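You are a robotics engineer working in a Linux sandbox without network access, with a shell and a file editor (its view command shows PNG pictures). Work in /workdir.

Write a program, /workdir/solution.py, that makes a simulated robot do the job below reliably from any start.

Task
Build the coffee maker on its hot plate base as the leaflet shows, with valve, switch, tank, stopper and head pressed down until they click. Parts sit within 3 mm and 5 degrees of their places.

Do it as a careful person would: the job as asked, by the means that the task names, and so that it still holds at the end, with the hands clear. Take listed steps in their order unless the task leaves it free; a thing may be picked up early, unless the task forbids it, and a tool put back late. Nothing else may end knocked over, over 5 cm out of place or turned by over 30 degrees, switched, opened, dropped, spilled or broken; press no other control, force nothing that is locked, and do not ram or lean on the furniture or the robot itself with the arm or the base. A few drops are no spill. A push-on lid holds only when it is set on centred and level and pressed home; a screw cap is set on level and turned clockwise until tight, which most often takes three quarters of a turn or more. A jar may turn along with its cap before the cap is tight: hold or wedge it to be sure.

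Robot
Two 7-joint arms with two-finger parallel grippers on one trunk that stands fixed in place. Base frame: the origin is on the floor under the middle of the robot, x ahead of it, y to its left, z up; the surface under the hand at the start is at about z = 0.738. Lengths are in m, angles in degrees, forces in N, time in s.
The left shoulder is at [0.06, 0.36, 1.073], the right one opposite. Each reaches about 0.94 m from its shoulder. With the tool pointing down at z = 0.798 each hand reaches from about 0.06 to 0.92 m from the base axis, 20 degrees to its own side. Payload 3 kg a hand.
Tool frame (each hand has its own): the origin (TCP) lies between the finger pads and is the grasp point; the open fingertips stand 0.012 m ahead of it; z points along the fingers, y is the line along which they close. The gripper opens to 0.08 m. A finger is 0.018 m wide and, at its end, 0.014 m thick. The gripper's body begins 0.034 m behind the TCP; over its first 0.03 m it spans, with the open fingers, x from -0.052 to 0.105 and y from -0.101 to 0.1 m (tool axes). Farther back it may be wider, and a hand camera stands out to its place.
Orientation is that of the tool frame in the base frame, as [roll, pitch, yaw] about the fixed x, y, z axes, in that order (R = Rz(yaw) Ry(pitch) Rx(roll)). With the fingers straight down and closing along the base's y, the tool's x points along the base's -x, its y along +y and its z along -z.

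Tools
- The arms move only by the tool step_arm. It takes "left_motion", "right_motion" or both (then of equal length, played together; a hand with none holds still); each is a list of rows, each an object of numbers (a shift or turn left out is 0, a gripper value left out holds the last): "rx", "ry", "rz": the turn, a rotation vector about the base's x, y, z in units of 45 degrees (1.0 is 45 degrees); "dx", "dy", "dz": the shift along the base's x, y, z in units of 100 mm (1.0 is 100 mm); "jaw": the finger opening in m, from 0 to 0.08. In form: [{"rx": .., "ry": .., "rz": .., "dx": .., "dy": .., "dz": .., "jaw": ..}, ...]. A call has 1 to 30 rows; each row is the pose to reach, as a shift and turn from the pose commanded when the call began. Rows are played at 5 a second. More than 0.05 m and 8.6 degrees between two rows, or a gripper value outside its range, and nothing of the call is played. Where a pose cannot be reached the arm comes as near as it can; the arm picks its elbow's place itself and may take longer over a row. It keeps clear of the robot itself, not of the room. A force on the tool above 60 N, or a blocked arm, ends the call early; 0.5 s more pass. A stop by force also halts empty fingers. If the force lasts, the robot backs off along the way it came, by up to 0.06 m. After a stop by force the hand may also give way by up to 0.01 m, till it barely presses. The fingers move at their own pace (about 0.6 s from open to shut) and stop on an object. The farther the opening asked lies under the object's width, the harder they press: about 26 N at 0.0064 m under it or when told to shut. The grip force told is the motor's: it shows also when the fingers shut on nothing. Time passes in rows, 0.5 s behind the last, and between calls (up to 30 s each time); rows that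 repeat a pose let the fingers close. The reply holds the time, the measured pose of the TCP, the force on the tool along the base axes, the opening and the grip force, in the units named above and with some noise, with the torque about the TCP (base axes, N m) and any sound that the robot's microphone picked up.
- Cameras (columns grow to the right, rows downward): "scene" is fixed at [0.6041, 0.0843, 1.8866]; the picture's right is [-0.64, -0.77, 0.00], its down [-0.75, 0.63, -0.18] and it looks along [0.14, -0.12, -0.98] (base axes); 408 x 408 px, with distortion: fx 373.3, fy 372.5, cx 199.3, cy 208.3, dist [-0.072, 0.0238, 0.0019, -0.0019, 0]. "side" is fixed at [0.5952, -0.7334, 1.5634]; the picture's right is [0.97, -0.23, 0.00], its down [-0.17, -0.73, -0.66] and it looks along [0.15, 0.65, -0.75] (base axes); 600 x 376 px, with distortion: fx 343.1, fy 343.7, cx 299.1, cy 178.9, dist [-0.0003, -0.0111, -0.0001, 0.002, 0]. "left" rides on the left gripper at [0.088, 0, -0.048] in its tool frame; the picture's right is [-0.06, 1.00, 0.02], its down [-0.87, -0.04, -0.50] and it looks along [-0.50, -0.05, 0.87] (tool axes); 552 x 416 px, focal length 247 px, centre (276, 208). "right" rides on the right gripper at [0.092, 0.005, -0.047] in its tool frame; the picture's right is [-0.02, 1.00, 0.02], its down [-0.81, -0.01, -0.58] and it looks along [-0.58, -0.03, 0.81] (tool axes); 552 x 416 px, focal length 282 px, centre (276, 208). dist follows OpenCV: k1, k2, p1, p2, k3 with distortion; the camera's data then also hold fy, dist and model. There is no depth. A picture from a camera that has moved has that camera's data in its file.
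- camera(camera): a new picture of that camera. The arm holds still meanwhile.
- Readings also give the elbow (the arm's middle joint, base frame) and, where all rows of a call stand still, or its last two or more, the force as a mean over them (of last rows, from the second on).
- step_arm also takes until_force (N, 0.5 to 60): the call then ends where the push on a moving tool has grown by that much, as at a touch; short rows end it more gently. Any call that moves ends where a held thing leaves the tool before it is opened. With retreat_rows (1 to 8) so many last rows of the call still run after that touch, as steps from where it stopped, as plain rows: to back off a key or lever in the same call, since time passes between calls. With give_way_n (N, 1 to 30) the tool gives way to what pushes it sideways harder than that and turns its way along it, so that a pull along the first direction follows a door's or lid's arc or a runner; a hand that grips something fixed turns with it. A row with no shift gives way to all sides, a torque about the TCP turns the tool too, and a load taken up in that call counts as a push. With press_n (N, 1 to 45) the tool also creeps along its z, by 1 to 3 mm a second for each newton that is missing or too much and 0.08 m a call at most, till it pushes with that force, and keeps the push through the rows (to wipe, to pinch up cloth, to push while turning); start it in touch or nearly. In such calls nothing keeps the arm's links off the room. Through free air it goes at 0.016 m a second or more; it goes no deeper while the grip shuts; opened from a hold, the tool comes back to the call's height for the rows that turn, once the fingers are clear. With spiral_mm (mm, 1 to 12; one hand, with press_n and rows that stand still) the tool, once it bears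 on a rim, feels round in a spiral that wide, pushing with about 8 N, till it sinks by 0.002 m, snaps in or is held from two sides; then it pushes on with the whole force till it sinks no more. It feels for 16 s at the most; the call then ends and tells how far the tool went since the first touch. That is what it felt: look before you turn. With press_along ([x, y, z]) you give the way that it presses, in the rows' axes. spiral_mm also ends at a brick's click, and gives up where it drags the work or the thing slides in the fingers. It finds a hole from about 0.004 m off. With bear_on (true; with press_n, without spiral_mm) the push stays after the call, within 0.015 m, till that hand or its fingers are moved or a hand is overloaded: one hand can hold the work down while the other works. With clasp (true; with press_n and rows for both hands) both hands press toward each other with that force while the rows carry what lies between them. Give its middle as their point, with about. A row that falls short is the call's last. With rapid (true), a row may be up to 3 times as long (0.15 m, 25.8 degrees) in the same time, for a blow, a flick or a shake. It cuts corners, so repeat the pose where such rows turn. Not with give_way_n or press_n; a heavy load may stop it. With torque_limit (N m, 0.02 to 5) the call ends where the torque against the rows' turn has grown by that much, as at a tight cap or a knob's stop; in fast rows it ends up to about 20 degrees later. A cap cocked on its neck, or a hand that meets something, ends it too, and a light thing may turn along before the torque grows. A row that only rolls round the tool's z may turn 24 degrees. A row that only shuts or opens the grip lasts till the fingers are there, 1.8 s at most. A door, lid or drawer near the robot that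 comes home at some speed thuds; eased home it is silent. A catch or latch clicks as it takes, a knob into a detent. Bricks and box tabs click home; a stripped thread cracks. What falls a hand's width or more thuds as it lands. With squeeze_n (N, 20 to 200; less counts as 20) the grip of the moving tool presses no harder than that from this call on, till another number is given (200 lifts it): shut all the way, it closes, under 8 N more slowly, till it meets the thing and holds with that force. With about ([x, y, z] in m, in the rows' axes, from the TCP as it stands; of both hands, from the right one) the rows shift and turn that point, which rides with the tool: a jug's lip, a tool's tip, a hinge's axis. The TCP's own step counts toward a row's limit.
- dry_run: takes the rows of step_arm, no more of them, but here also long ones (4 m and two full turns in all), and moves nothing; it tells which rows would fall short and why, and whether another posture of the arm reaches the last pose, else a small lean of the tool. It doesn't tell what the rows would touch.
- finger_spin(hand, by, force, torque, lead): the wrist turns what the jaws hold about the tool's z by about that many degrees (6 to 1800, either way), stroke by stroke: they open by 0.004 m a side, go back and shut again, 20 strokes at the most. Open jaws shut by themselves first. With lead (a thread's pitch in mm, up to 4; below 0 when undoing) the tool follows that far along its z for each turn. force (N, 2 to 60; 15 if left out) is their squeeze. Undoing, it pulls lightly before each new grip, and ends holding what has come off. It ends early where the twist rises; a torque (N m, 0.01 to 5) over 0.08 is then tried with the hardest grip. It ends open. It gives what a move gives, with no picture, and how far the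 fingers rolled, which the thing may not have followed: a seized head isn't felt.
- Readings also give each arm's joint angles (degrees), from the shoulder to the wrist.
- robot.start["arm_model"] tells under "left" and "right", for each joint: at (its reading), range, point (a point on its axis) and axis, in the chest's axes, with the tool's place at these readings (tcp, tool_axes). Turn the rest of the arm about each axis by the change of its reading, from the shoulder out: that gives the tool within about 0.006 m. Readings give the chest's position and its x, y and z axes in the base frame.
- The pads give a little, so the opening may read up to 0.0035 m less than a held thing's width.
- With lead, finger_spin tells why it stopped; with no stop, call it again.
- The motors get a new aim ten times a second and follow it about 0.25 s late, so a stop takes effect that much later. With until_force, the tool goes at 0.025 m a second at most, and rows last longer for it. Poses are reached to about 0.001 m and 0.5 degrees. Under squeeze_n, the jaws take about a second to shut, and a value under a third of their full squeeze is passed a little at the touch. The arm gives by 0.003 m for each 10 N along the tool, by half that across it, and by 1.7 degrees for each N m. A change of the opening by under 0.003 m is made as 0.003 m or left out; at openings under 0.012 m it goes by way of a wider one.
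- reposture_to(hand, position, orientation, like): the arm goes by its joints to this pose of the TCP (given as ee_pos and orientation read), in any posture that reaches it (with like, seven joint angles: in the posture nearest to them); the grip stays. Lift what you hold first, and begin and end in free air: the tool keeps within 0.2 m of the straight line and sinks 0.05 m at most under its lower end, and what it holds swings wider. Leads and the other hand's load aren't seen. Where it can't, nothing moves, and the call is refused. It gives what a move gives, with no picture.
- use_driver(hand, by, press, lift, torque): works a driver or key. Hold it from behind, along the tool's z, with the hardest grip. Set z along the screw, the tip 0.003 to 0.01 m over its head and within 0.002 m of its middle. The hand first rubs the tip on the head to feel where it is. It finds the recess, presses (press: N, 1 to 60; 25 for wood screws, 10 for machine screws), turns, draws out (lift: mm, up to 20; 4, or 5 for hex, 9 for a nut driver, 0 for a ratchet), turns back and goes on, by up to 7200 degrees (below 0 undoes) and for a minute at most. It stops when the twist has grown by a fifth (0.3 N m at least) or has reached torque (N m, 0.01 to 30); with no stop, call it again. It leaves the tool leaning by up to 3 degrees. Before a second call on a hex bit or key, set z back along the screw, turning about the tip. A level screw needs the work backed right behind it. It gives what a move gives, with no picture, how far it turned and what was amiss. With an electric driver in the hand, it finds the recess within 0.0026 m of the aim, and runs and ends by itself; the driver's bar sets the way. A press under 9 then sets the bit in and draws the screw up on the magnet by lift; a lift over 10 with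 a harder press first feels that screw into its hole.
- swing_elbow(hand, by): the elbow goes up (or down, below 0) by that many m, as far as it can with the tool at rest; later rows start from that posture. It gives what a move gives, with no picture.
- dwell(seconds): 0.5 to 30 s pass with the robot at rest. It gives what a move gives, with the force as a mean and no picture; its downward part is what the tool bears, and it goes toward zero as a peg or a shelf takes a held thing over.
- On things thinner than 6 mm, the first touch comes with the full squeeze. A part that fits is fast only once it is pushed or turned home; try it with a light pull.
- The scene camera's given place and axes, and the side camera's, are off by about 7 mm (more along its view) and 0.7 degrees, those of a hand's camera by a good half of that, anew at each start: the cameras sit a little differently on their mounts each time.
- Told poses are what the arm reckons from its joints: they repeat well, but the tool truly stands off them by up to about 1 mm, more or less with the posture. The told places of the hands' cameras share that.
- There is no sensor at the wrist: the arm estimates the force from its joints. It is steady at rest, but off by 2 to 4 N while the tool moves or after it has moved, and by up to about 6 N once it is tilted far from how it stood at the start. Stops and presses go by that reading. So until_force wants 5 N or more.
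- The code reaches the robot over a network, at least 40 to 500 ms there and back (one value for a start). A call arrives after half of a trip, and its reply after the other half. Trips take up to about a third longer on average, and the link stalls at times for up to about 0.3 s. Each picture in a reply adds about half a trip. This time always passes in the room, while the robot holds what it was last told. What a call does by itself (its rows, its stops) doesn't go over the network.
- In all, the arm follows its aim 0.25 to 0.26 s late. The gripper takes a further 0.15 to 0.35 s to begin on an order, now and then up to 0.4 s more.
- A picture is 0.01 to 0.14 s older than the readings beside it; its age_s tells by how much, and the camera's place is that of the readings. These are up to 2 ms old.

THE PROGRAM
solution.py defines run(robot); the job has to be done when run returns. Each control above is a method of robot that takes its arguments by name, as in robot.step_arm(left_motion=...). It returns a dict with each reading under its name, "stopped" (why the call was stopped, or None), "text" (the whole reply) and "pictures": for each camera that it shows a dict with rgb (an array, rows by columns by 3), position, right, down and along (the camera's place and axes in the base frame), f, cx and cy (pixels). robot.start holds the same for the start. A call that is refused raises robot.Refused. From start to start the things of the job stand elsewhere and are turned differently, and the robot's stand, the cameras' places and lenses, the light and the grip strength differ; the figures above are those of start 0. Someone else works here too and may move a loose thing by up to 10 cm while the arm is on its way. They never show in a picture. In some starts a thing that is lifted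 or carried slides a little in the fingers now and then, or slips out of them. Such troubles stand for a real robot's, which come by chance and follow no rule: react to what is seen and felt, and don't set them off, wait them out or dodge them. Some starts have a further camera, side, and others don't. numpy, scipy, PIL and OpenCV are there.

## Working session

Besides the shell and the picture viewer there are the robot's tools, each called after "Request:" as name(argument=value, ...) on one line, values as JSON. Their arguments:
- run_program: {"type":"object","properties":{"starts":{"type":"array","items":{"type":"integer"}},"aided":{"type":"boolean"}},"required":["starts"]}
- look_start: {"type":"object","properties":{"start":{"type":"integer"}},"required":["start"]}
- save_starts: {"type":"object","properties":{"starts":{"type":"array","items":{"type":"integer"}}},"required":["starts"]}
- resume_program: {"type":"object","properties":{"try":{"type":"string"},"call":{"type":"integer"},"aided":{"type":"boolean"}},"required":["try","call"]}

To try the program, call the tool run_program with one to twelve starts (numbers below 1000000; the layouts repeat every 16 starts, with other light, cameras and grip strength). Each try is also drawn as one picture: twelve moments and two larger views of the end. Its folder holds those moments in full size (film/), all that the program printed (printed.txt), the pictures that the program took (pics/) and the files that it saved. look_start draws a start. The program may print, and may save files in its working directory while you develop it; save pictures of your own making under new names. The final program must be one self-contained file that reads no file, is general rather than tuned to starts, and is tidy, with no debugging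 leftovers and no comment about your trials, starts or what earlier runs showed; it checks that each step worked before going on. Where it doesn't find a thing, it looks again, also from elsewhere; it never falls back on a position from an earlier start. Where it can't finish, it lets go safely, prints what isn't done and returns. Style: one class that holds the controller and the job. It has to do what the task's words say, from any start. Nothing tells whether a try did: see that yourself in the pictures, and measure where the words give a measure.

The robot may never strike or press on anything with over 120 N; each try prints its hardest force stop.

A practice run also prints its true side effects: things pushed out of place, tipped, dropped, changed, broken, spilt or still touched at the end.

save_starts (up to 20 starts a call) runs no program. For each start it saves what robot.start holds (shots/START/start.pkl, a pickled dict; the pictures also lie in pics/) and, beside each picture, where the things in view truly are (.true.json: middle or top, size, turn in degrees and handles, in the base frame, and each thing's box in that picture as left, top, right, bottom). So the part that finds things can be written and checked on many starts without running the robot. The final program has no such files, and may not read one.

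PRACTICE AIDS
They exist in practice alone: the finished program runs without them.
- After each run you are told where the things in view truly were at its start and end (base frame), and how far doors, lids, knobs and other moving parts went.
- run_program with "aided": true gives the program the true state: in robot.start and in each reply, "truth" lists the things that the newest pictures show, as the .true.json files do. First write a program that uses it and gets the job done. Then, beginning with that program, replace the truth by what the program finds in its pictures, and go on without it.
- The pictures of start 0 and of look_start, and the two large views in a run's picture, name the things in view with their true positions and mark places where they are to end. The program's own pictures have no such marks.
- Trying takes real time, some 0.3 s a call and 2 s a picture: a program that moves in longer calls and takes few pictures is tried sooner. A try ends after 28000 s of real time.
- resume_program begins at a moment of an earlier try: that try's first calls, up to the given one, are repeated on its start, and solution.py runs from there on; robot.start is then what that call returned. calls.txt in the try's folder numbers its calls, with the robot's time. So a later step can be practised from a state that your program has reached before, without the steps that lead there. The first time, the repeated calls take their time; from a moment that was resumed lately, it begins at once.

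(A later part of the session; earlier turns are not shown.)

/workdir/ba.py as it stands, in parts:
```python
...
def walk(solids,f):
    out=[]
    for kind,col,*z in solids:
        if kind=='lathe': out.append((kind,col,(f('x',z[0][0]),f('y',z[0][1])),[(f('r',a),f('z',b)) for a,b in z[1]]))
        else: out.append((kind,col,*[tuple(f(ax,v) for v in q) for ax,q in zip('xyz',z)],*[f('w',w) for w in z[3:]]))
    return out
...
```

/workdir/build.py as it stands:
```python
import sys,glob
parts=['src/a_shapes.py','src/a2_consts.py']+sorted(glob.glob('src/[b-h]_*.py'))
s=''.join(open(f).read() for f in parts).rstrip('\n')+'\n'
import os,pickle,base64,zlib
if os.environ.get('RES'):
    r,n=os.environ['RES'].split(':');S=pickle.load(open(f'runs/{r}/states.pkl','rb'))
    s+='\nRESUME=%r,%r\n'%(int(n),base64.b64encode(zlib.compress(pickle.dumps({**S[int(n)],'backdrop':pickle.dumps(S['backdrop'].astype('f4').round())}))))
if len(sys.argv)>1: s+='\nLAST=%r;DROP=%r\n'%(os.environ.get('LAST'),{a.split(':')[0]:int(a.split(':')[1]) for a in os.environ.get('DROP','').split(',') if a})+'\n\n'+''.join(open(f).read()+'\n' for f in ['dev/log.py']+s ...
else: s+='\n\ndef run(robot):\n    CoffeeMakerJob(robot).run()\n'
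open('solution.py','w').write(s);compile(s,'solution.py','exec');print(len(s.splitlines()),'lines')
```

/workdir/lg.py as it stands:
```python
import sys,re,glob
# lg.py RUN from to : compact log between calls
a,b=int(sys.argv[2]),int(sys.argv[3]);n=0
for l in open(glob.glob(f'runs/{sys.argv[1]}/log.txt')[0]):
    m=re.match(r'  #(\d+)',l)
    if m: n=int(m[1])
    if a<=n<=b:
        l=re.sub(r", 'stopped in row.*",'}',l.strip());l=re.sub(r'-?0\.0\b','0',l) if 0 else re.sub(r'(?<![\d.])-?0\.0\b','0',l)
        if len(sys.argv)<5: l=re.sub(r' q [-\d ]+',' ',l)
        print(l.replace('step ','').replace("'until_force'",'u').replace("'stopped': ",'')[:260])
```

```bash
cd /workdir && sed -n 301,600p src/e_job.py
```

```text
        self.lower(held.hand, self.shift(z=-0.8) @ spot @ inv(held.pose))
        self.let_go()
        if spot[2, 3] < self.table + 15 and self.tilt(spot) < LYING:
            self.poses[held.name] = self.upright(self.poses[held.name])
        if held.misses > 2 or max(self.tilt(held.origin), self.tilt(spot)) > LYING:
            self.lost[held.name] = self.poses[held.name]

    def nudge(self, name):
        """Moves a part that sits a little off to the middle of its seat; tells whether a hand could get at it."""
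        seat = self.seat(name)
        plan = self.plan(name, self.poses, [seat])
        if not plan:
            return False
        if PARTS[name].round:
            seat = seat @ self.turn(z=self.yaw(inv(seat) @ self.poses[name]))
        plan.place = plan.pick
        self.grasp(plan)
        self.rise(plan.hand, 1)
        self.lower(plan.hand, self.shift(z=0.5) @ seat @ inv(self.held.pose))
        self.let_go()
        self.review(plan.hand, name)
        return True

    def descend(self, target):
        """Goes down till the part bears on something; gives how high over the target that is."""
        height = np.inf
        for _ in range(4):
            before, height = height, (self.carried() - target)[2, 3]
            if height < 2 or height > before - 1:
                break
            self.rise(self.held.hand, -height - 8, step=2 if height < 30 else 5, until_force=6)
            self.held.anchor = self.tool(self.held.hand)
            self.check_grip()
        return (self.carried() - target)[2, 3]

    def mouth(self, name):
        """The pose at which a part starts to go in; the tank and the spray arm have to meet the tube's top."""
        seat = self.seat(name)
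        top = self.apply(inv(seat) @ self.poses['tube'], UP * self.models['tube'].high[2]) if name in ON_TUBE else None
        if name == 'tank':
            seat = seat @ self.shift(*top[:2])
        elif name == 'arm':
            swing = -np.degrees(0.75 * top[1] / SOCKET_TO_SADDLE)
            seat = seat @ self.shift(*top[:2]) @ self.turn(z=swing) @ self.shift(x=-ON_TUBE[name] * self.scale)
        elif name in ('switch', 'valve'):
            # A hand that bears down yields away from its shoulder, so it aims a little short.
            seat = self.shift(*1.2 * self.unit((self.shoulders[self.held.hand] - seat[:3, 3])[:2])) @ seat
        return self.shift(z=PARTS[name].entry * self.scale) @ seat

    def bring(self):
        """Carries the part over its seat and lines it up there by sight."""
        hand, name = self.held.hand, self.held.name
        view = self.carry(self.shift(z=30) @ self.mouth(name))
        if name in ('tank', 'cover'):
            self.travel(hand, self.side_look(view))
            self.sight_machine([self.look(hand)], PARTS[name].on)
            self.carry(self.shift(z=30) @ self.mouth(name))
        else:
            self.sight_machine([view], PARTS[name].on)
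            self.move(hand, self.shift(z=12) @ self.mouth(name) @ inv(self.held.pose), step=8, until_force=8)
            self.check_grip()
            view = self.look(hand)
            self.sight_machine([view], PARTS[name].on)
        if name == 'valve':
            found = self.fit({name: view.tool @ self.held.pose}, [view], (2, 2, 0, 0, 0, 0))
            if found.score > FOUND:
                self.held.pose = inv(view.tool) @ found.pose

    def dab(self):
        """Sets the part down lightly all round its mouth till it slips in; a valve is pushed over the chamfer."""
        hand, name = self.held.hand, self.held.name
        mouth, (pitch, depth) = self.mouth(name), DABS[name]
        points = sorted(((0.866 * b, -a - b / 2) for a, b in product(range(-3, 4), repeat=2)),
                        key=lambda point: np.hypot(1.1 * point[0], point[1] + 0.05))
        for count, point in enumerate(points[:19]):
            if count:
                self.rise(hand, 9)
            aim = mouth @ self.shift(*pitch * np.array(point)) @ inv(self.held.pose)
            self.move(hand, self.shift(z=7) @ aim, step=8)
            self.lower(hand, self.shift(z=3) @ aim, 2)
            self.descend(self.shift(z=1 - depth) @ mouth)
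            if name == 'valve' and 1 < (mouth - self.carried())[2, 3] <= depth:
                self.press(hand, limit=18, travel=depth)
            if count == 6:
                self.check_grip(self.look(hand))
            if (mouth - self.carried())[2, 3] > depth:
                return
        raise RuntimeError('it does not slip in')

    def square_up(self):
        """Brings a part that is over the tube's top in line with its seat; the tube goes along."""
        name, here = self.held.name, self.shift(*self.carried()[:3, 3])
        across = self.shift(*(self.seat(name) - here)[:2, 3])
        swing = self.turn(z=self.yaw(self.seat(name) @ inv(self.mouth(name))))
        self.move(self.held.hand, across @ here @ swing @ inv(here) @ self.aims[self.held.hand], step=2)

    def insert(self):
        """Lowers the part into its seat, feels for the hole if need be, and presses it till it clicks."""
        hand, name = self.held.hand, self.held.name
        part, seat = PARTS[name], self.seat(name)
        self.clicked = False
        if name in DABS:
            self.dab()
        else:
            self.lower(hand, self.shift(z=3) @ self.mouth(name) @ inv(self.held.pose))
        if name in ON_TUBE:
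            self.square_up()
        height = self.descend(seat)
        if name != 'valve' and height > ENGAGED * part.lip > 0 and not self.clicked:
            self.play(hand, [self.aims[hand]] * 3, press_n=10, spiral_mm=3, press_along=[0, 0, -1])
            self.aims[hand] = self.tool(hand)
            height = self.descend(seat)
        if part.push and height < part.lip - CHAMFER:
            self.press(hand)
        self.check_grip(None if self.clicked or not part.push else self.look(hand))
        enough = 15 if name in ('cone', 'mesh') else max(4, ENGAGED * part.lip)
        if not self.clicked and (name == 'head' or (self.carried() - seat)[2, 3] > enough):
            raise RuntimeError('it did not go in')

    def leave_stuck(self):
        """A machine that is gone from under a part that was just in it hangs on that part: both are set down."""
        name = self.held.name
        self.move(self.held.hand, self.held.anchor, step=4, until_force=15)
        self.let_go()
        self.lost[name] = self.poses[name]

    def push_home(self, name):
        """Presses on a part that sits in its seat with the fingertips."""
        height, turn, opening = PARTS[name].push
        cloud = self.obstacles(self.poses, without=name, grain=3.0)
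        top = self.shift(z=height * self.scale + TIP + 3)
        pushes = [(hand, Record(pose=top @ self.turn(z=a) @ self.turn(y=lean) @ DOWN,
                                opening=opening, cost=abs(lean) / 3, slant=0))
                  for hand, a, lean in product(SIDES, range(turn, 360, 180 if opening else 30), (0, -10, 10))]
        costs = [push.cost + self.rate(hand, push, self.poses[name], 40, cloud) for hand, push in pushes]
        if min(costs) == np.inf:
            raise RuntimeError('there is no way to press on it')
        hand, push = pushes[np.argmin(costs)]
        self.make_way_for(hand)
        self.travel(hand, self.over(self.poses[name], push, 40), jaw=opening)
        self.sight_part(name, [self.look(hand)])
        self.lower(hand, self.poses[name] @ push.pose)
        self.rise(hand, -16, step=2, until_force=6)
        self.press(hand)
        self.rise(hand, 50)
        self.poses[name][2, 3] = self.seat(name)[2, 3]
        self.review(hand, name)

    def review(self, hand, name):
        """Looks at a part that was put in, and at the machine; a jug is looked at along with its stopper."""
        model, spin, riders = self.models[name], not PARTS[name].round, {}
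        if name == 'jug' and 'stopper' in self.built:
            riders['stopper'] = inv(self.poses[name]) @ self.seat('stopper')
        top = self.apply(self.poses[name], (*model.centre[:2], model.high[2] + 6))
        views = self.inspect(hand, top, 170 + model.radius / 2)
        self.sight_machine(views, PARTS[name].on)
        found, sunk = (self.fit({name: pose, **{other: pose @ place for other, place in riders.items()}},
                                views, (across, across, 1, 1, 1, 3 * spin), spans=(10, 5, 2.5))
                       for pose, across in ((self.poses[name], 4), (self.seat(name), 1)))
        if sunk.score > found.score + 0.05:
            found = sunk
        if found.score > FOUND:
            self.poses.update(found.poses)
        elif not self.clicked:
            self.lost[name] = self.poses[name]
            raise RuntimeError(f'the {name} is not to be seen in its seat')

    def in_seat(self, name, height, across, angle=4):
        off = inv(self.seat(name)) @ self.poses[name]
        turn = self.tilt(off) if PARTS[name].round else np.linalg.norm(self.rotation(off))
        return np.linalg.norm(off[:2, 3]) < across and abs(off[2, 3]) < height and turn < angle

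    # ------------------------------------------------------------------ the job

    def advance(self, name):
        """Does the next thing that a part needs; tells whether it is then in place."""
        if 'base' in self.lost and self.held and self.held.anchor is not None:
            self.leave_stuck()
        for other in list(self.lost):
            self.find_again(other)
        if not self.held and PARTS[name].push and name != 'head' and self.in_seat(name, PARTS[name].lip - 1.5, 3.5, 8):
            self.push_home(name)
            return self.clicked
        if not self.held and not PARTS[name].push and self.in_seat(name, 2.5, 6, 12):
            return True
        if not self.held:
            if name in TWOFOLD and abs(self.yaw(inv(self.seat(name)) @ self.poses[name])) > 90:
                self.poses[name] = self.poses[name] @ self.turn(z=180)
            plan = self.plan(name, self.poses)
            if not plan and name == 'tube' and self.tilt(self.poses[name]) > 70:
                self.poses[name] = self.poses[name] @ self.shift(z=self.models[name].high[2]) @ self.turn(y=180)
                plan = self.plan(name, self.poses)
            plan = plan or self.detour(name)
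            if not plan.pick.opening:
                self.push_aside(plan)
                return False
            self.pick(plan)
        self.held.misses += 1
        if self.held.misses > 2:
            self.bind_for_origin()
        if self.held.spot is not None:
            self.set_down()
            return False
        hand = self.held.hand
        self.bring()
        self.insert()
        self.let_go()
        self.review(hand, name)
        return self.clicked if PARTS[name].push else self.in_seat(name, 2.5, 6, 12)

    def back_off(self):
        """Lifts a hand that is down among the things; a part that is built in stays where it is."""
        if self.held and self.held.name in self.built:
            self.let_go()
        cloud = self.obstacles(self.poses)
        for hand in SIDES:
            for _ in range(6):
                if self.clearance(hand, self.tool(hand), self.width(hand), cloud, self.load(hand)) > 15:
                    break
                self.rise(hand, 40)

    def centre(self, name, limits=(1.3, 1.5, 1.8)):
        """Sees to it that a part with play sits well within its tolerance; the stopper takes the jug along."""
        if name == 'stopper':
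            self.poses['jug'][:2, 3] = self.seat('jug')[:2, 3]
        if name in LOOSE_FIT:
            for across in limits:
                if self.in_seat(name, 2.5, across, 1.8 * across) or not self.nudge(name):
                    break
            if not self.in_seat(name, 2.5, 2.5):
                raise RuntimeError('it sits too far off its place')
            self.poses[name] = self.shift(z=self.seat(name)[2, 3] - self.table) @ self.upright(self.poses[name])
        elif name != 'tube':
            self.poses[name] = self.seat(name)
        return True

    def install(self, name):
        pressed = self.clicked and PARTS[name].push and not self.held
        return (pressed or self.advance(name)) and self.centre(name)

    def recheck(self, name):
        """Looks again at a loose part that later steps may have jolted, and sets it right."""
        self.review('right' if self.poses['base'][1, 0] < 0 else 'left', name)
        return self.centre(name, (1.8, 2.0))

    def persist(self, step, name):
        """Goes on with a step through troubles; tells whether it came to be done."""
        self.clicked = False
        for _ in range(TRIES):
            try:
                if self.held:
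                    self.check_grip()
                self.back_off()
                if step(name):
                    return True
            except (RuntimeError, self.robot.Refused) as trouble:
                print(f'{name}: {trouble}')
        return False

    def build(self):
        self.survey()
        for name in PARTS:
            if not self.persist(self.install, name):
                return
            self.built.append(name)
            if name == 'head':
                self.persist(self.recheck, 'jug')
        if not self.persist(self.recheck, 'jug'):
            self.built.remove('jug')

    def put_back(self):
        if self.held:
            self.held.spot = self.held.origin
            self.set_down()

    def park_both(self):
        for hand in SIDES:
            self.park(hand)

    def run(self):
        """Builds as far as it can; whatever stops it, the hands are then emptied and taken clear."""
        for step in (self.build, self.back_off, self.put_back, self.back_off, self.park_both):
            try:
                step()
            except Exception as trouble:
                print('Stopped:', trouble)
        left = [name for name in PARTS if name not in self.built]
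        print('Not done: ' + ', '.join(left) if left else 'The coffee maker is built.')
```

```bash
cd /workdir && grep -n "def press" -A32 src/d_motion.py; python3 lg.py 050_start162 108 124
```

```text
89:    def press(self, hand, limit=50, travel=30):
90-        """Pushes straight down, harder step by step, till a click or the limit; then eases off."""
91-        start, idle = self.aims[hand], self.force(hand)
92-        inward = self.unit((self.shoulders[hand] - start[:3, 3]) * (1, 1, 0))
93-        push = np.zeros(3)
94-        while not self.clicked and push[2] < limit - 3 and start[2, 3] - self.tool(hand)[2, 3] < travel:
95-            depth = 0.33 * min(15, limit - push[2] + 2)
96-            way = depth * (0.15 * inward - UP) + push * (0.12, 0.12, 0)
97-            if not self.move(hand, self.shift(*way) @ self.aims[hand], step=2, hold=2):
98-                break
99-            push = self.force(hand) - idle
100-        self.move(hand, self.shift(z=self.tool(hand)[2, 3] - start[2, 3]) @ start, step=6)
101-
102-    def rest_pose(self, hand):
103-        return self.shift(470, 420 * SIDES[hand], self.table + 370) @ DOWN
104-
105-    def park(self, hand):
106-        """Takes the hand to its own side and puts the arm in its resting posture."""
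107-        rest = self.rest_pose(hand)
108-        if np.linalg.norm((self.tool(hand) - rest)[:3, 3]) > 10:
109-            self.travel(hand, rest)
110-            self.call('reposture_to', hand=hand, position=(rest[:3, 3] / 1000).tolist(),
111-                      orientation=[180, 0, 180], like=REST_JOINTS)
112-            self.aims[hand] = self.tool(hand)
113-
114-    def travel(self, hand, goal, jaw=None):
115-        route = self.route(hand, self.aims[hand], goal, max(self.width(hand), jaw or 0))
116-        if route is None:
117-            raise RuntimeError('no free way for the hand')
118-        if not self.move(hand, *route, step=30 if self.held else 42, jaw=jaw):
119-            raise RuntimeError(self.reply['stopped'])
120-
121-    # ------------------------------------------------------------------ planning
#108 cam left
sight_machine base 0.90 668 [-0.8 0.1 0 0 0 0.1]
zfree left 0.91 [0 0 -0.1 0 0 -0.1]
<genexpr> valve 0.96 115 [-0.4 -0.7 0.5 0.2 -0.1 0]
<genexpr> valve 0.88 128 [0.4 0.6 1.4 -0.4 0.1 0]
> 108 review valve [0.1 0.4 3.2 0.5 -0.1 -0.2] true [-0.7 0.3 4.2 0 0] False
#109 l 14 [-155.9 358.7 216.7]  -> [469.7 419.9 1103.3] F [-0.5 1.2 1.7] w79.9 g0 
#110 repo l 1 [0 0 0]  -> [469.9 420.1 1103.1] F [-0.8 1.6 -0.1] w79.9 g0 
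#111 r 17 [162.9 463.6 -264.4]  -> [633.3 43.6 839.3] F [-0.6 -1.2 0.1] w0 g25 
#112 cam right
<genexpr> valve 1.00 79 [-1.4 -2.1 0 0 0 0]
<genexpr> valve 1.00 78 [-1.4 -2.2 0.1 0 0 0]
sight_part valve 1.00 75 [-0.1 -0.2 0 0 0 0]
#113 r 11 [-2.7 -0.1 -35.0] {u: 8} -> [630.5 43.6 805.4] F [1.3 -1.2 -0.2] w0 g26 
#114 r 3 [0 -0.1 -2.8] {u: 8} -> [630.5 43.3 802.0] F [0.2 -0.7 0.1] w0 g26 
#115 r 3 [0 0.1 -2.2] {u: 8} -> [630.6 43.4 800.1] F [0.7 -0.2 -0.5] w0 g26 
#116 r 11 [0 0 -16.0] {u: 6} -> [630.5 43.3 797.5] F [0.1 -0.4 -0.5] w0 g26 {'TOUCH'}
#117 r 7 [-0.6 -0.4 -5.0]  -> [630.5 43.4 797.4] F [-1.6 -1.6 8.2] w0 g26 
#118 r 7 [-0.8 -0.6 -5.0]  -> [630.7 43.5 797.3] F [-3.3 -2.8 16.6] w0 g26 
#119 r 7 [-1.0 -0.7 -5.0]  -> [630.8 43.6 797.3] F [-3.6 -4.8 25.0] w0 g26 
#120 r 7 [-1.1 -1.0 -5.0]  -> [630.8 43.6 797.2] F [-3.7 -2.8 32.7] w0 g26 
#121 r 7 [-1.1 -0.7 -5.0]  -> [630.8 43.6 797.1] F [-4.2 -4.9 41.2] w0 g26 
#122 r 6 [-0.9 -0.8 -3.4]  -> [631.4 43.2 794.2] F [1.2 -0.7 -0.3] w0 g0 {'the force on the tool passed its limit at 70 N (the readings are from after the stop)', 'heard': 'snap', 'stops so far': '1, the hardest at 70 N'}
#123 r 3 [-1.0 0.1 0]  -> [629.8 43.3 793.6] F [1.7 -0.4 2.3] w0 g0 {'stops so far': '1, the hardest at 70 N'}
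#124 r 8 [0 0 50.0]  -> [629.4 43.5 843.3] F [0.2 -0.3 -1.3] w0 g0 {'stops so far': '1, the hardest at 70 N'}
```

```bash
cd /workdir && python3 build.py && md5sum solution.py && awk 'length>120' solution.py | wc -l && (python3 -m pyflakes solution.py 2>&1 | head) ; python3 - <<'E'
import ast,re
s=open('solution.py').read();t=ast.parse(s)
names=[n.name for n in ast.walk(t) if isinstance(n,ast.FunctionDef)]+[x.id for n in t.body if isinstance(n,ast.Assign) for tg in n.targets for x in ast.walk(tg) if isinstance(x,ast.Name)]
print([n for n in names if len(re.findall(r'\b'+n+r'\b',s))<2])
print([type(n).__name__+':'+getattr(n,'name','') for n in t.body if not isinstance(n,(ast.Assign,ast.Import,ast.ImportFrom))])
print(re.findall(r'.*(?:open\(|truth|print\().*',s))
E
sed -n 1,245p solution.py
```

```text
1812 lines
43d5f3c32ac311bd3161619c26e8d6f3  solution.py
0
python3.13: No module named pyflakes
['__init__']
['Expr:', 'ClassDef:CoffeeMakerJob', 'FunctionDef:run']
['        def footprint(points, turn, grow):', '            ring = footprint(body, turn, 5) - footprint(body, turn, 2)', '                inside = footprint(body[np.abs(body[:, 2] - z) < 5], turn, 0)', "                print(f'{name}: {trouble}')", "                print('Stopped:', trouble)", "        print('Not done: ' + ', '.join(left) if left else 'The coffee maker is built.')"]
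"""Builds the coffee maker on its hot plate base with two arms and their hand cameras.

Every part is a small model of coloured solids.  The models are searched for and fitted to the
edges in the pictures, and they also serve to plan grasps that are in reach and touch nothing else.
Inside the program lengths are in mm and angles in degrees; a pose is a 4 x 4 matrix.
"""
from itertools import product
from types import SimpleNamespace as Record

import cv2
import numpy as np
from numpy.linalg import inv
from scipy.ndimage import binary_fill_holes
from scipy.spatial import ConvexHull, KDTree
from scipy.spatial.transform import Rotation

COLOURS = {
    'table': (125, 142, 130), 'unknown': (0, 0, 0), 'black': (42, 42, 42), 'hole': (8, 8, 8),
    'grey': (68, 70, 76), 'copper': (172, 85, 45), 'red': (170, 25, 35), 'blue': (35, 100, 185),
    'cream': (185, 185, 165), 'white': (195, 195, 190), 'yellow': (110, 85, 5),
    'steel': (125, 142, 130), 'silver': (130, 132, 135), 'clear': (119, 138, 150),
    'gap': (85, 92, 85), 'navy': (20, 55, 135),
}

# How the main colours look against the table: log brightness, red / green, blue / green; and their spread.
TINTS = {
    'black': ((-1.0, 0.05, 0.035), (0.68, 0.09, 0.06)), 'grey': ((-0.58, 0.06, 0.065), (0.4, 0.05, 0.045)),
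    'copper': ((-0.29, 0.57, -0.24), (0.32, 0.24, 0.27)), 'red': ((-0.5, 0.98, 0), (0.4, 0.4, 0.35)),
    'cream': ((0.22, 0.11, -0.01), (0.38, 0.05, 0.06)), 'white': ((0.35, 0.09, 0.025), (0.27, 0.055, 0.055)),
    'yellow': ((-0.82, 0.28, -0.62), (0.48, 0.19, 0.3)), 'clear': ((-0.18, -0.045, 0.115), (0.36, 0.065, 0.065)),
    'blue': ((-0.13, -0.18, 0.36), (0.3, 0.2, 0.19)), 'navy': ((-0.7, -0.45, 0.65), (0.45, 0.28, 0.28)),
    'paper': ((0, 0.11, 0.02), (1.2, 0.06, 0.06)), 'table': ((0, 0, 0), (0.35, 0.035, 0.035)),
}

# Solids are ('box', colour, x range, y range, z range[, corner radius]),
# ('frame', colour, x range, y range, z range, wall) and ('lathe', colour, (x, y), [(r, z), ...]).
# The machine's x runs from the tank to the hot plate; the first solid has the part's main colour.
SHAPES = {
    'base': [
        ('box', 'black', (-105.3, 105.3), (-73.2, 73.2), (0, 32.6), 8.3),
        ('frame', 'black', (-102.7, -31.6), (-63.8, 63.8), (32.6, 39.7), 2.3),
        ('lathe', 'black', (39.2, 0), [(49.3, 32.6), (49.3, 37.2), (44.7, 37.2), (44.7, 32.6)]),
        ('lathe', 'grey', (39.2, 0), [(0, 35.9), (44.7, 35.9)]),
        ('lathe', 'copper', (-67.3, 0), [(5.1, 33.1), (8.3, 33.1)]),
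        ('lathe', 'hole', (-67.3, 0), [(0, 33.1), (5.1, 33.1)]),
        ('lathe', 'copper', (-67.3, -35.2), [(6.8, 33.1), (9.5, 33.1)]),
        ('lathe', 'hole', (-67.3, -35.2), [(0, 33.1), (6.8, 33.1)]),
        ('box', 'hole', (73.4, 94.2), (-63.3, -48.1), (30, 32.7)),
    ],
    'switch': [
        ('box', 'red', (-9.3, 9.3), (-6.2, 6.2), (19.3, 26.1), 3),
        ('box', 'red', (-7.7, 7.7), (-4.8, 4.8), (26.1, 27.8)),
        ('box', 'black', (-11.6, 11.6), (-8.7, 8.7), (15.8, 19.3)),
        ('box', 'black', (-9.6, 9.6), (-6.6, 6.6), (0, 15.8)),
    ],
    'valve': [
        ('lathe', 'blue', (0, 0), [(0, 0), (5.7, 0), (5.7, 13.4), (7.1, 13.4), (7.1, 30.2), (5.1, 33), (0, 33)]),
    ],
    'tube': [
        ('lathe', 'copper', (0, 0), [(0, 0), (4.8, 0), (4.8, 201), (0, 201)]),
    ],
    'tank': [
        ('frame', 'clear', (-32.1, 32.1), (-60.4, 60.4), (0, 155.8), 2.3),
        ('box', 'clear', (-32.1, 32.1), (-60.4, 60.4), (0, 2.2)),
        ('lathe', 'gap', (0, 0), [(0, 2.4), (6.4, 2.4)]),
        ('lathe', 'gap', (0, -35.2), [(0, 2.4), (8.4, 2.4)]),
        *[('box', 'white', (-19.5, 19.5), (-60.7, -60), (z, z + 10.4)) for z in (33.2, 60.6, 87.9, 115.3)],
    ],
    'jug': [
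        ('lathe', 'black', (0, 0), [(37.9, 79.5), (37.9, 92.4), (34, 92.4), (34, 79.4)]),
        ('box', 'black', (36.1, 79.5), (-7.9, 7.9), (78.7, 90.3)),
        ('box', 'black', (70.5, 83.9), (-8.8, 8.8), (25, 87.3), 4.7),
        ('lathe', 'steel', (0, 0), [(0, 0), (44, 0), (44, 60), (37.9, 79.5)]),
        ('lathe', 'silver', (0, 0), [(0, 2), (42, 2), (42, 60), (36, 79.5)]),
    ],
    'stopper': [
        ('lathe', 'black', (0, 0), [(0, 0), (31.8, 0), (31.8, 7.2), (38.1, 7.2), (38.1, 9.4), (35.7, 10.9), (0, 10.9)]),
        ('lathe', 'grey', (0, 0), [(11, 10.9), (11, 22.5), (0, 22.5)]),
    ],
    'head': [
        ('frame', 'black', (-99.2, 99.2), (-62.5, 62.5), (8, 46.2), 2.2),
        ('frame', 'black', (-95.2, -37.1), (-57.2, 57.2), (0, 11), 3),
        ('frame', 'black', (-99, 99), (-58.5, 58.5), (8, 11), 9.4),
        ('frame', 'black', (-98, 98), (-61, 61), (8, 11), 3),
        ('frame', 'black', (-18, 98), (-59, 59), (8, 11), 11.5),
        ('box', 'black', (-42.5, -17), (-58, 58), (8, 11)),
        ('lathe', 'black', (40.5, 0), [(49.2, 8), (49.2, 0), (46.1, 0), (46.1, 11), (57.5, 11)]),
        ('box', 'black', (-26.5, -20), (-10.7, 10.7), (11, 30.5)),
        ('box', 'black', (-26.5, -20), (-10.7, -7.5), (30.5, 40)),
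        ('box', 'black', (-26.5, -20), (7.5, 10.7), (30.5, 40)),
        ('box', 'steel', (-93.1, 93.1), (-62.8, -62), (17.9, 37.7)),
        ('box', 'black', (-8, 6), (-49, -35), (8, 11)),
        ('box', 'black', (-8, 6), (35, 49), (8, 11)),
        ('box', 'black', (76, 90), (-49, -35), (8, 11)),
        ('box', 'black', (76, 90), (35, 49), (8, 11)),
    ],
    'cone': [
        ('lathe', 'grey', (0, 0), [(0, 0), (24.2, 0), (45.3, 31.8), (45.3, 42.4), (51.6, 42.4), (51.6, 45.6),
                                   (45.3, 45.6), (45.3, 56.1), (42, 56.1), (42, 31), (21.5, 2.5), (0, 2.5)]),
    ],
    'mesh': [
        ('lathe', 'yellow', (0, 0), [(21.9, 2), (40.5, 31.4), (40.5, 47.6)]),
        ('lathe', 'yellow', (0, 0), [(36.9, 47.6), (36.9, 28.7), (19.9, 2.5)]),
        ('lathe', 'black', (0, 0), [(40.5, 47.6), (40.5, 52.5), (36.9, 52.5), (36.9, 47.6)]),
        ('lathe', 'black', (0, 0), [(0, 0), (21.9, 0), (21.9, 2), (19.9, 2.5), (0, 2.5)]),
        ('box', 'black', (-37.6, 37.6), (-3.8, 3.8), (40.3, 52.5)),
    ],
    'arm': [
        ('box', 'white', (-52, 45), (-6.8, 6.8), (4.5, 12.6)),
        ('lathe', 'white', (-56, 0), [(0, 0), (8.7, 0), (8.7, 13.9), (7.2, 15), (0, 15)]),
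        ('lathe', 'white', (50.7, 0), [(0, 0), (10.5, 0), (13.6, 2.8), (13.6, 12.8), (11.4, 15), (0, 15)]),
    ],
    'cover': [
        ('box', 'black', (-99.3, 99.3), (-62.4, 62.4), (6.9, 9.5), 3.5),
        ('box', 'black', (-95.3, 95.3), (-59, 59), (0, 6.9), 3.8),
        ('box', 'unknown', (-28, 28), (-6.2, 6.2), (9.5, 25.3), 4),
        ('box', 'silver', (-28, 28), (-6.2, 6.2), (25.3, 25.6), 4),
    ],
    'valve stand': [('box', 'cream', (-29, 29), (-19, 19), (0, 15.8))],
    'tube stand': [('box', 'cream', (-29, 29), (-19, 19), (0, 43.8))],
    'finger': [
        ('box', 'unknown', (-10.5, 10.5), (-1, 15.5), (-11, 11.5)),
        ('box', 'unknown', (-11.5, 11.5), (4, 22), (-20, -9)),
        ('box', 'unknown', (-12.5, 12.5), (6, 28), (-45, -18)),
    ],
    'palm': [
        ('box', 'unknown', (-22, 22), (-102, 102), (-50, -34)),
        ('box', 'unknown', (-32, 32), (-104, 104), (-125, -50)),
        ('box', 'unknown', (-53, -20), (-20, 20), (-90, -43)),
        ('box', 'unknown', (66, 114), (-22, 22), (-90, -42)),
        ('box', 'unknown', (20, 80), (-14, 14), (-108, -66)),
        ('box', 'unknown', (-60, 60), (-60, 60), (-260, -108)),
    ],
}

# The parts in the leaflet's order.  Each sits on another one, at a place in that one's frame, and is
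# guided over the last `entry` mm of its way down; the last `lip` mm are a close fit.
# A grip is (x, y, lowest height of the fingers, turn of the closing line from the part's y, width,
# greatest lean of the hand, cost); a ROUGH one serves only to shift the part on the table.
# A part that clicks has a `push`: (height, turn, opening) for the fingertips to press on it.
ROUGH = 50
RIM = [(np.cos(a), np.sin(a), np.degrees(a) - 90) for a in np.radians([45, 70, 95, 120, 145, 215, 240, 265, 290, 315])]
PARTS = {
    'switch': Record(on='base', at=(84.1, -55.8, 17.4), entry=15.4, round=False, lip=15.4, push=(27.8, 0, 0),
                     grips=[(0, 0, 19.8, 0, 12.4, 10, 0), (0, 0, 19.8, 90, 18.6, 10, 1),
                            (0, 0, 6, 0, 17.4, 0, ROUGH), (0, 0, 6, 90, 23.2, 0, ROUGH)]),
    'valve': Record(on='base', at=(-67.3, -35.2, 17.8), entry=15.5, round=True, lip=15.5, push=(33.3, 0, 0),
                    grips=[(0, 0, 17, 0, 14, 20, 0), (0, 0, 8, 0, 14, 0, ROUGH), (5.5, 0, 17, 0, 14, 10, ROUGH)]),
    'tube': Record(on='base', at=(-67.3, 0, 17.7), entry=15.5, round=True, lip=15.5, push=None,
                   grips=[(0, 0, 165, 0, 9.6, 60, 0), (0, 0, 120, 0, 9.6, 0, 0)]
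                   + [(0, 0, z, 0, 9.6, 0, ROUGH) for z in (4, 35, 80, 197)]),
    'tank': Record(on='base', at=(-67.3, 0, 33.1), entry=186, round=False, lip=6.8, push=(155.8, 90, 52),
                   grips=[(0, y, z, 90, 64.2, 40, abs(y) / 30 + (z - 132) / 8)
                          for y in (0, -30, 30, -38, 38) for z in (132, 140)]
                   + [(0, y, 134, 0, 2.3, 40, ROUGH) for y in (-59.3, 59.3)]),
    'jug': Record(on='base', at=(39.3, 0, 36.2), entry=4, round=False, lip=0, push=None,
                  grips=[(52, 0, 71, 0, 15.8, 40, 0), (77, 0, 42, 0, 17.8, 60, ROUGH)]
                  + [(35.7 * x, 35.7 * y, 80.5, a, 4.7, 35, 4) for x, y, a in RIM]),
    'stopper': Record(on='jug', at=(0, 0, 85.6), entry=7.2, round=True, lip=7, push=(22.5, 0, 0),
                      grips=[(0, 0, 11.6, 0, 22, 30, 0)]),
    'head': Record(on='tank', at=(66.1, 0, 147.9), entry=8, round=False, lip=8, push=(46.3, 0, 0),
                   grips=[(-23.3, 0, 12.5, 90, 6.5, 40, 0), (-23.3, 0, 20, 90, 6.5, 40, 2)]
                   + [(x, y, 24, 90, 2.2, 45, ROUGH) for x in (-98, 98) for y in (-25, 0, 25)]
                   + [(0, y, 24, 0, 2.2, 40, ROUGH) for y in (-61.4, 61.4)]),
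    'cone': Record(on='head', at=(40.5, 0, -30.6), entry=42, round=True, lip=0, push=None,
                   grips=[(0, 43.5, 46.3, 0, 3.1, 40, 0)]),
    'mesh': Record(on='head', at=(40.5, 0, -26.7), entry=53, round=False, lip=0, push=None,
                   grips=[(0, 0, 37, 0, 7.6, 40, 0)]
                   + [(38.7 * x, 38.7 * y, 38, a, 3.6, 40, ROUGH) for x, y, a in RIM if abs(y) > 0.8]),
    'arm': Record(on='head', at=(-10.4, 0, 27.7), entry=10.2, round=False, lip=0, push=None,
                  grips=[(-32, 0, 1.5, 0, 13, 30, 0), (8, 0, 1.5, 0, 13, 40, ROUGH)]),
    'cover': Record(on='head', at=(0, 0, 40.1), entry=6.3, round=False, lip=6.3, push=None,
                    grips=[(0, 0, 10.5, 0, 13, 30, 0)]),
}
LOOSE_FIT = 'jug', 'stopper', 'cone', 'mesh', 'arm'
TWOFOLD = 'switch', 'mesh', 'cover'  # these look the same after half a turn
ON_TUBE = {'tank': 0, 'arm': -56}  # where along its x a part goes over the tube
SOCKET_TO_SADDLE = 44
# Some parts are dabbed down till they slip in: how far apart the points are, and how deep that is.
DABS = {'valve': (1.0, 3), 'tank': (2.2, 4), 'arm': (1.8, 4)}
SEARCH_ORDER = ['cover', 'tank', 'stopper', 'cone', 'mesh', 'tube', 'valve', 'switch', 'arm', 'head', 'jug']

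# Where the right hand goes to look over the bench: x, y, z, twist and lean.  The left one mirrors it.
SURVEY = [(680, -220, 1050, -70, 0), (600, -340, 1080, 0, 15), (620, -80, 1030, 0, 10),
          (700, -140, 1030, 90, 0), (700, -60, 1030, 175, -20), (760, -340, 1060, 175, -25)]

TABLE, UNKNOWN = 0, 1
OPPONENT = np.array([[0.3, 0.45, 0.25], [1.0, -1.0, 0.0], [-0.6, -0.6, 1.2]])
PALETTE = np.array(list(COLOURS.values())) @ OPPONENT.T
BLOOM = 0.22  # pixels by which a bright area spreads over a dark one
VIEW_DOUBT = [0.6, 0.25, 0.25]  # by how much the hand's height and tilt may be off in a view
# How far a part may be off in the fingers, along and about the tool's axes.
FIRM, SLID, SWUNG = (0.4, 0.3, 0.4, 0.3, 0.4, 0.3), (3, 0.3, 5, 0.3, 0.4, 0.3), (2, 0.3, 4, 1.5, 5, 1.5)
PICTURE_SPOTS = (0, 0), (-0.4, 0), (0.4, 0), (0, -0.35)  # where in a picture a thing is well seen
TABLE_HEIGHT = 738.0  # roughly, till it is measured
CELL = 3.0  # of the grid on which things are searched for
BENCH = (500, 1020), (-620, 740)
BACK_OF_BENCH = (760, 1200), (-700, 780)
BASE_TOP = 32.8
STAND_FLOOR = 2.8  # how high over the table a part stands in its stand
FOUND, SURE = 0.45, 0.55  # shares of a thing's edges that have to be seen
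CHAMFER = 2.5  # a part that is this deep in a close fit has found it
ENGAGED = 0.65  # and it stays there once no more than this share of the fit is left
LYING = 12  # a part that is tilted more has fallen over
ASKEW = 14  # a part that has swung more in the fingers is taken anew
LEVEL = 0.02  # the fingers never point higher than this
TRIES = 10
SOFT_GRIP, FULL_GRIP = 20, 200  # N; the jaws close softly while they square a part up
SIDES = {'left': 1, 'right': -1}
DOWN = np.diag([-1.0, 1.0, -1.0, 1.0])
UP = np.array([0.0, 0.0, 1.0])
TIP = 11.3  # from the TCP to the fingertips
BLADE = 10.5, 15.5  # half the extent of the shut fingertips along the tool's x and y
PUSH_LEANS = (0, 0), (0, -15), (0, 15), (0, -30), (-15, 0), (15, 0)
PAD_EDGES = [((8.05, 9.94, -3.4), (8.05, 9.94, 6.6)), ((-7.4, 8.56, -4.95), (6.6, 8.56, -4.95)),
             ((-8.95, 1.5, -4.93), (-8.95, 6.5, -4.93)), ((8.05, 7, 10.85), (8.05, 0.5, 10.85))]
UPPER_ARM, FOREARM, FOREARM_BEND, WRIST_OFFSET, HAND_LENGTH = 326.6, 392.7, 12.1, 88.0, 207.0
REST_JOINTS = [0, -20, 0, 135, 0, 65, 0]


class CoffeeMakerJob:
    """Finds the parts, plans and makes the moves, and checks each step of the leaflet."""

    def __init__(self, robot):
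        self.robot = robot
        self.reply = robot.start
        chest = np.asarray(robot.start['chest position'])
        self.shoulders = {hand: 1000 * (chest + robot.start['arm_model'][hand]['point'][0]) for hand in SIDES}
        self.mounts = {hand: np.eye(4) for hand in SIDES}
        self.aims = {hand: self.tool(hand) for hand in SIDES}
        self.brackets = {}
        self.table = TABLE_HEIGHT
        self.poses = {}
        self.backdrop = np.zeros((1, 3))
        self.built = ['base']
        self.lost = {}
        self.failed_grips = []
        self.room = None
        self.held = None
        self.clicked = False
        self.set_scale(1.0)

    # ------------------------------------------------------------------ geometry

    @staticmethod
```

Request:
run_program(starts=[216,217,218,219,220,221])

```text
start 216: the program ran to its end; ended at 837 s after 408 calls; force stops 0; side effects: none; picture: runs/051_start216/film.png
truly, at the start (base frame, m): hot plate base middle [0.7, 0.089, 0.764], turned -89.0 degrees; riser tube middle [0.862, 0.117, 0.849], turned -85.0 degrees; steel jug middle [0.795, -0.136, 0.791], turned -102.0 degrees; filter cone middle [0.904, -0.251, 0.773], turned -122.0 degrees; mesh filter middle [0.686, -0.323, 0.771], turned -65.0 degrees; spray arm middle [0.607, -0.131, 0.752], turned -93.0 degrees; top cover middle [0.589, 0.45, 0.757], turned -87.0 degrees; inlet valve middle [0.592, 0.285, 0.764], turned -85.0 degrees; rocker switch middle [0.702, -0.095, 0.758], turned -70.0 degrees; water tank middle [0.81, 0.279, 0.823], turned -103.0 degrees; jug stopper middle [0.706, -0.174, 0.756], turned -63.0 degrees; brew head middle [0.799, 0.479, 0.768], turned -109.0 degrees
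truly, at the end (base frame, m): hot plate base middle [0.699, 0.089, 0.764], turned -88.0 degrees; riser tube middle [0.697, 0.157, 0.864], turned -144.0 degrees; steel jug middle [0.701, 0.03, 0.828], turned -88.0 degrees; filter cone middle [0.7, 0.049, 0.925], turned -133.0 degrees; mesh filter middle [0.701, 0.049, 0.927], turned -88.0 degrees; spray arm middle [0.698, 0.101, 0.963], turned -88.0 degrees; top cover middle [0.699, 0.09, 0.981], turned -88.0 degrees; inlet valve middle [0.661, 0.156, 0.779], turned -83.0 degrees; rocker switch middle [0.645, 0.002, 0.776], turned -88.0 degrees; water tank middle [0.697, 0.157, 0.857], turned -88.0 degrees; jug stopper middle [0.7, 0.05, 0.878], turned 44.0 degrees; brew head middle [0.699, 0.09, 0.951], turned -88.0 degrees
The coffee maker is built.

start 217: the program ran to its end; ended at 825 s after 445 calls; force stops 0; side effects: none; picture: runs/051_start217/film.png
truly, at the start (base frame, m): hot plate base middle [0.652, 0.119, 0.756], turned -75.0 degrees; riser tube middle [0.859, 0.14, 0.837], turned -82.0 degrees; steel jug middle [0.789, -0.099, 0.781], turned -67.0 degrees; filter cone middle [0.782, -0.248, 0.764], turned -48.0 degrees; mesh filter middle [0.667, -0.274, 0.762], turned -68.0 degrees; spray arm middle [0.609, -0.122, 0.744], turned -83.0 degrees; top cover middle [0.597, 0.47, 0.749], turned -92.0 degrees; inlet valve middle [0.579, 0.291, 0.755], turned -82.0 degrees; rocker switch middle [0.731, 0.005, 0.75], turned -83.0 degrees; water tank middle [0.689, 0.293, 0.812], turned -95.0 degrees; jug stopper middle [0.711, -0.16, 0.747], turned -85.0 degrees; brew head middle [0.832, 0.498, 0.759], turned -84.0 degrees; leaflet middle [1.006, -0.116, 0.859], turned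 -70.0 degrees
truly, at the end (base frame, m): hot plate base middle [0.652, 0.119, 0.756], turned -75.0 degrees; riser tube middle [0.635, 0.183, 0.851], turned -156.0 degrees; steel jug middle [0.667, 0.062, 0.816], turned -75.0 degrees; filter cone middle [0.663, 0.083, 0.91], turned -2.0 degrees; mesh filter middle [0.663, 0.082, 0.912], turned -75.0 degrees; spray arm middle [0.649, 0.131, 0.946], turned -74.0 degrees; top cover middle [0.652, 0.121, 0.964], turned -75.0 degrees; inlet valve middle [0.602, 0.174, 0.77], turned -97.0 degrees; rocker switch middle [0.621, 0.027, 0.767], turned -75.0 degrees; water tank middle [0.635, 0.183, 0.845], turned -75.0 degrees; jug stopper middle [0.662, 0.081, 0.865], turned 139.0 degrees; brew head middle [0.652, 0.121, 0.935], turned -75.0 degrees
cone: the cone is not where it was
The coffee maker is built.

start 218: the program ran to its end; ended at 183 s after 88 calls; force stops 0; side effects: none; picture: runs/051_start218/film.png
truly, at the start (base frame, m): hot plate base middle [0.651, 0.054, 0.755], turned -90.0 degrees; riser tube middle [0.857, 0.046, 0.839], turned -89.0 degrees; steel jug middle [0.776, -0.159, 0.782], turned -79.0 degrees; filter cone middle [0.761, -0.333, 0.764], turned -75.0 degrees; mesh filter middle [0.619, -0.365, 0.762], turned -122.0 degrees; spray arm middle [0.578, -0.161, 0.743], turned -96.0 degrees; top cover middle [0.638, 0.444, 0.748], turned -92.0 degrees; inlet valve middle [0.599, 0.231, 0.755], turned -89.0 degrees; rocker switch middle [0.625, -0.11, 0.749], turned -105.0 degrees; water tank middle [0.746, 0.216, 0.813], turned -84.0 degrees; jug stopper middle [0.672, -0.2, 0.747], turned -72.0 degrees; brew head middle [0.806, 0.463, 0.759], turned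 -90.0 degrees
truly, at the end (base frame, m): hot plate base middle [0.651, 0.054, 0.755], turned -90.0 degrees; riser tube middle [0.857, 0.046, 0.839], turned -89.0 degrees; steel jug middle [0.776, -0.159, 0.782], turned -79.0 degrees; filter cone middle [0.761, -0.333, 0.764], turned -75.0 degrees; mesh filter middle [0.619, -0.365, 0.762], turned -122.0 degrees; spray arm middle [0.578, -0.161, 0.743], turned -96.0 degrees; top cover middle [0.638, 0.444, 0.748], turned -92.0 degrees; inlet valve middle [0.599, 0.231, 0.755], turned -89.0 degrees; rocker switch middle [0.625, -0.11, 0.749], turned -105.0 degrees; water tank middle [0.746, 0.216, 0.813], turned -84.0 degrees; jug stopper middle [0.672, -0.2, 0.747], turned -72.0 degrees; brew head middle [0.806, 0.463, 0.759], turned -90.0 degrees
Stopped: cannot find the base
Not done: switch, valve, tube, tank, jug, stopper, head, cone, mesh, arm, cover

start 219: the program ran to its end; ended at 743 s after 432 calls; force stops 0; side effects: none; picture: runs/051_start219/film.png
truly, at the start (base frame, m): hot plate base middle [0.742, 0.036, 0.762], turned -80.0 degrees; riser tube middle [0.871, 0.014, 0.847], turned -92.0 degrees; steel jug middle [0.808, -0.172, 0.789], turned -113.0 degrees; filter cone middle [0.588, -0.397, 0.771], turned -115.0 degrees; mesh filter middle [0.772, -0.354, 0.769], turned -109.0 degrees; spray arm middle [0.588, -0.121, 0.75], turned -89.0 degrees; top cover middle [0.664, 0.398, 0.755], turned -86.0 degrees; inlet valve middle [0.623, 0.213, 0.762], turned -92.0 degrees; rocker switch middle [0.717, -0.109, 0.756], turned -79.0 degrees; water tank middle [0.734, 0.223, 0.821], turned -106.0 degrees; jug stopper middle [0.677, -0.192, 0.753], turned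 -78.0 degrees; brew head middle [0.888, 0.368, 0.766], turned -73.0 degrees
truly, at the end (base frame, m): hot plate base middle [0.742, 0.035, 0.762], turned -80.0 degrees; riser tube middle [0.731, 0.103, 0.862], turned -172.0 degrees; steel jug middle [0.752, -0.024, 0.826], turned -81.0 degrees; filter cone middle [0.749, -0.003, 0.924], turned 152.0 degrees; mesh filter middle [0.749, -0.004, 0.926], turned -81.0 degrees; spray arm middle [0.739, 0.047, 0.962], turned -81.0 degrees; top cover middle [0.742, 0.036, 0.98], turned -80.0 degrees; inlet valve middle [0.695, 0.097, 0.777], turned -38.0 degrees; rocker switch middle [0.701, -0.059, 0.774], turned -80.0 degrees; water tank middle [0.73, 0.103, 0.855], turned -80.0 degrees; jug stopper middle [0.748, -0.003, 0.877], turned -99.0 degrees; brew head middle [0.742, 0.037, 0.95], turned -80.0 degrees
switch: the grasp missed
The coffee maker is built.

start 220: the program ran to its end; ended at 796 s after 412 calls; force stops 0; side effects: none; picture: runs/051_start220/film.png
truly, at the start (base frame, m): hot plate base middle [0.748, 0.018, 0.752], turned -102.0 degrees; riser tube middle [0.88, 0.041, 0.838], turned -89.0 degrees; steel jug middle [0.811, -0.203, 0.779], turned -94.0 degrees; filter cone middle [0.783, -0.335, 0.761], turned -95.0 degrees; mesh filter middle [0.644, -0.38, 0.759], turned -66.0 degrees; spray arm middle [0.594, -0.217, 0.74], turned -83.0 degrees; top cover middle [0.722, 0.46, 0.745], turned -87.0 degrees; inlet valve middle [0.624, 0.228, 0.752], turned -89.0 degrees; rocker switch middle [0.605, 0.009, 0.746], turned -89.0 degrees; water tank middle [0.81, 0.179, 0.812], turned -96.0 degrees; jug stopper middle [0.667, -0.251, 0.744], turned -82.0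 degrees; brew head middle [0.908, 0.381, 0.756], turned -97.0 degrees
truly, at the end (base frame, m): hot plate base middle [0.747, 0.018, 0.752], turned -102.0 degrees; riser tube middle [0.762, 0.085, 0.853], turned -58.0 degrees; steel jug middle [0.734, -0.042, 0.816], turned -102.0 degrees; filter cone middle [0.738, -0.021, 0.915], turned -46.0 degrees; mesh filter middle [0.737, -0.022, 0.917], turned -102.0 degrees; spray arm middle [0.749, 0.029, 0.953], turned -103.0 degrees; top cover middle [0.747, 0.019, 0.971], turned -102.0 degrees; inlet valve middle [0.727, 0.093, 0.767], turned 63.0 degrees; rocker switch middle [0.673, -0.054, 0.764], turned -102.0 degrees; water tank middle [0.762, 0.085, 0.846], turned -102.0 degrees; jug stopper middle [0.738, -0.022, 0.867], turned 26.0 degrees; brew head middle [0.747, 0.019, 0.941], turned -102.0 degrees
The coffee maker is built.

start 221: the program ran to its end; ended at 1007 s after 512 calls; force stops 0; side effects: none; picture: runs/051_start221/film.png
truly, at the start (base frame, m): hot plate base middle [0.698, 0.102, 0.756], turned -103.0 degrees; riser tube middle [0.849, 0.106, 0.838], turned -84.0 degrees; steel jug middle [0.821, -0.3, 0.782], turned -9.0 degrees; filter cone middle [0.767, -0.114, 0.764], turned -70.0 degrees; mesh filter middle [0.632, -0.321, 0.762], turned -108.0 degrees; spray arm middle [0.59, -0.127, 0.744], turned -85.0 degrees; top cover middle [0.599, 0.434, 0.749], turned -81.0 degrees; inlet valve middle [0.576, 0.269, 0.756], turned -84.0 degrees; rocker switch middle [0.643, -0.086, 0.75], turned -87.0 degrees; water tank middle [0.752, 0.26, 0.813], turned -98.0 degrees; jug stopper middle [0.663, -0.153, 0.748], turned -72.0 degrees; brew head middle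 [0.768, 0.478, 0.759], turned -76.0 degrees
truly, at the end (base frame, m): hot plate base middle [0.698, 0.104, 0.756], turned -103.0 degrees; riser tube middle [0.714, 0.168, 0.852], turned -39.0 degrees; steel jug middle [0.684, 0.048, 0.817], turned -103.0 degrees; filter cone middle [0.69, 0.067, 0.911], turned -38.0 degrees; mesh filter middle [0.69, 0.067, 0.913], turned -103.0 degrees; spray arm middle [0.701, 0.115, 0.948], turned -104.0 degrees; top cover middle [0.698, 0.105, 0.965], turned -103.0 degrees; inlet valve middle [0.68, 0.176, 0.77], turned 83.0 degrees; rocker switch middle [0.626, 0.036, 0.768], turned 77.0 degrees; water tank middle [0.714, 0.168, 0.845], turned -103.0 degrees; jug stopper middle [0.689, 0.067, 0.866], turned 19.0 degrees; brew head middle [0.699, 0.105, 0.936], turned -103.0 degrees
switch: the switch is not where it was
The coffee maker is built.
```

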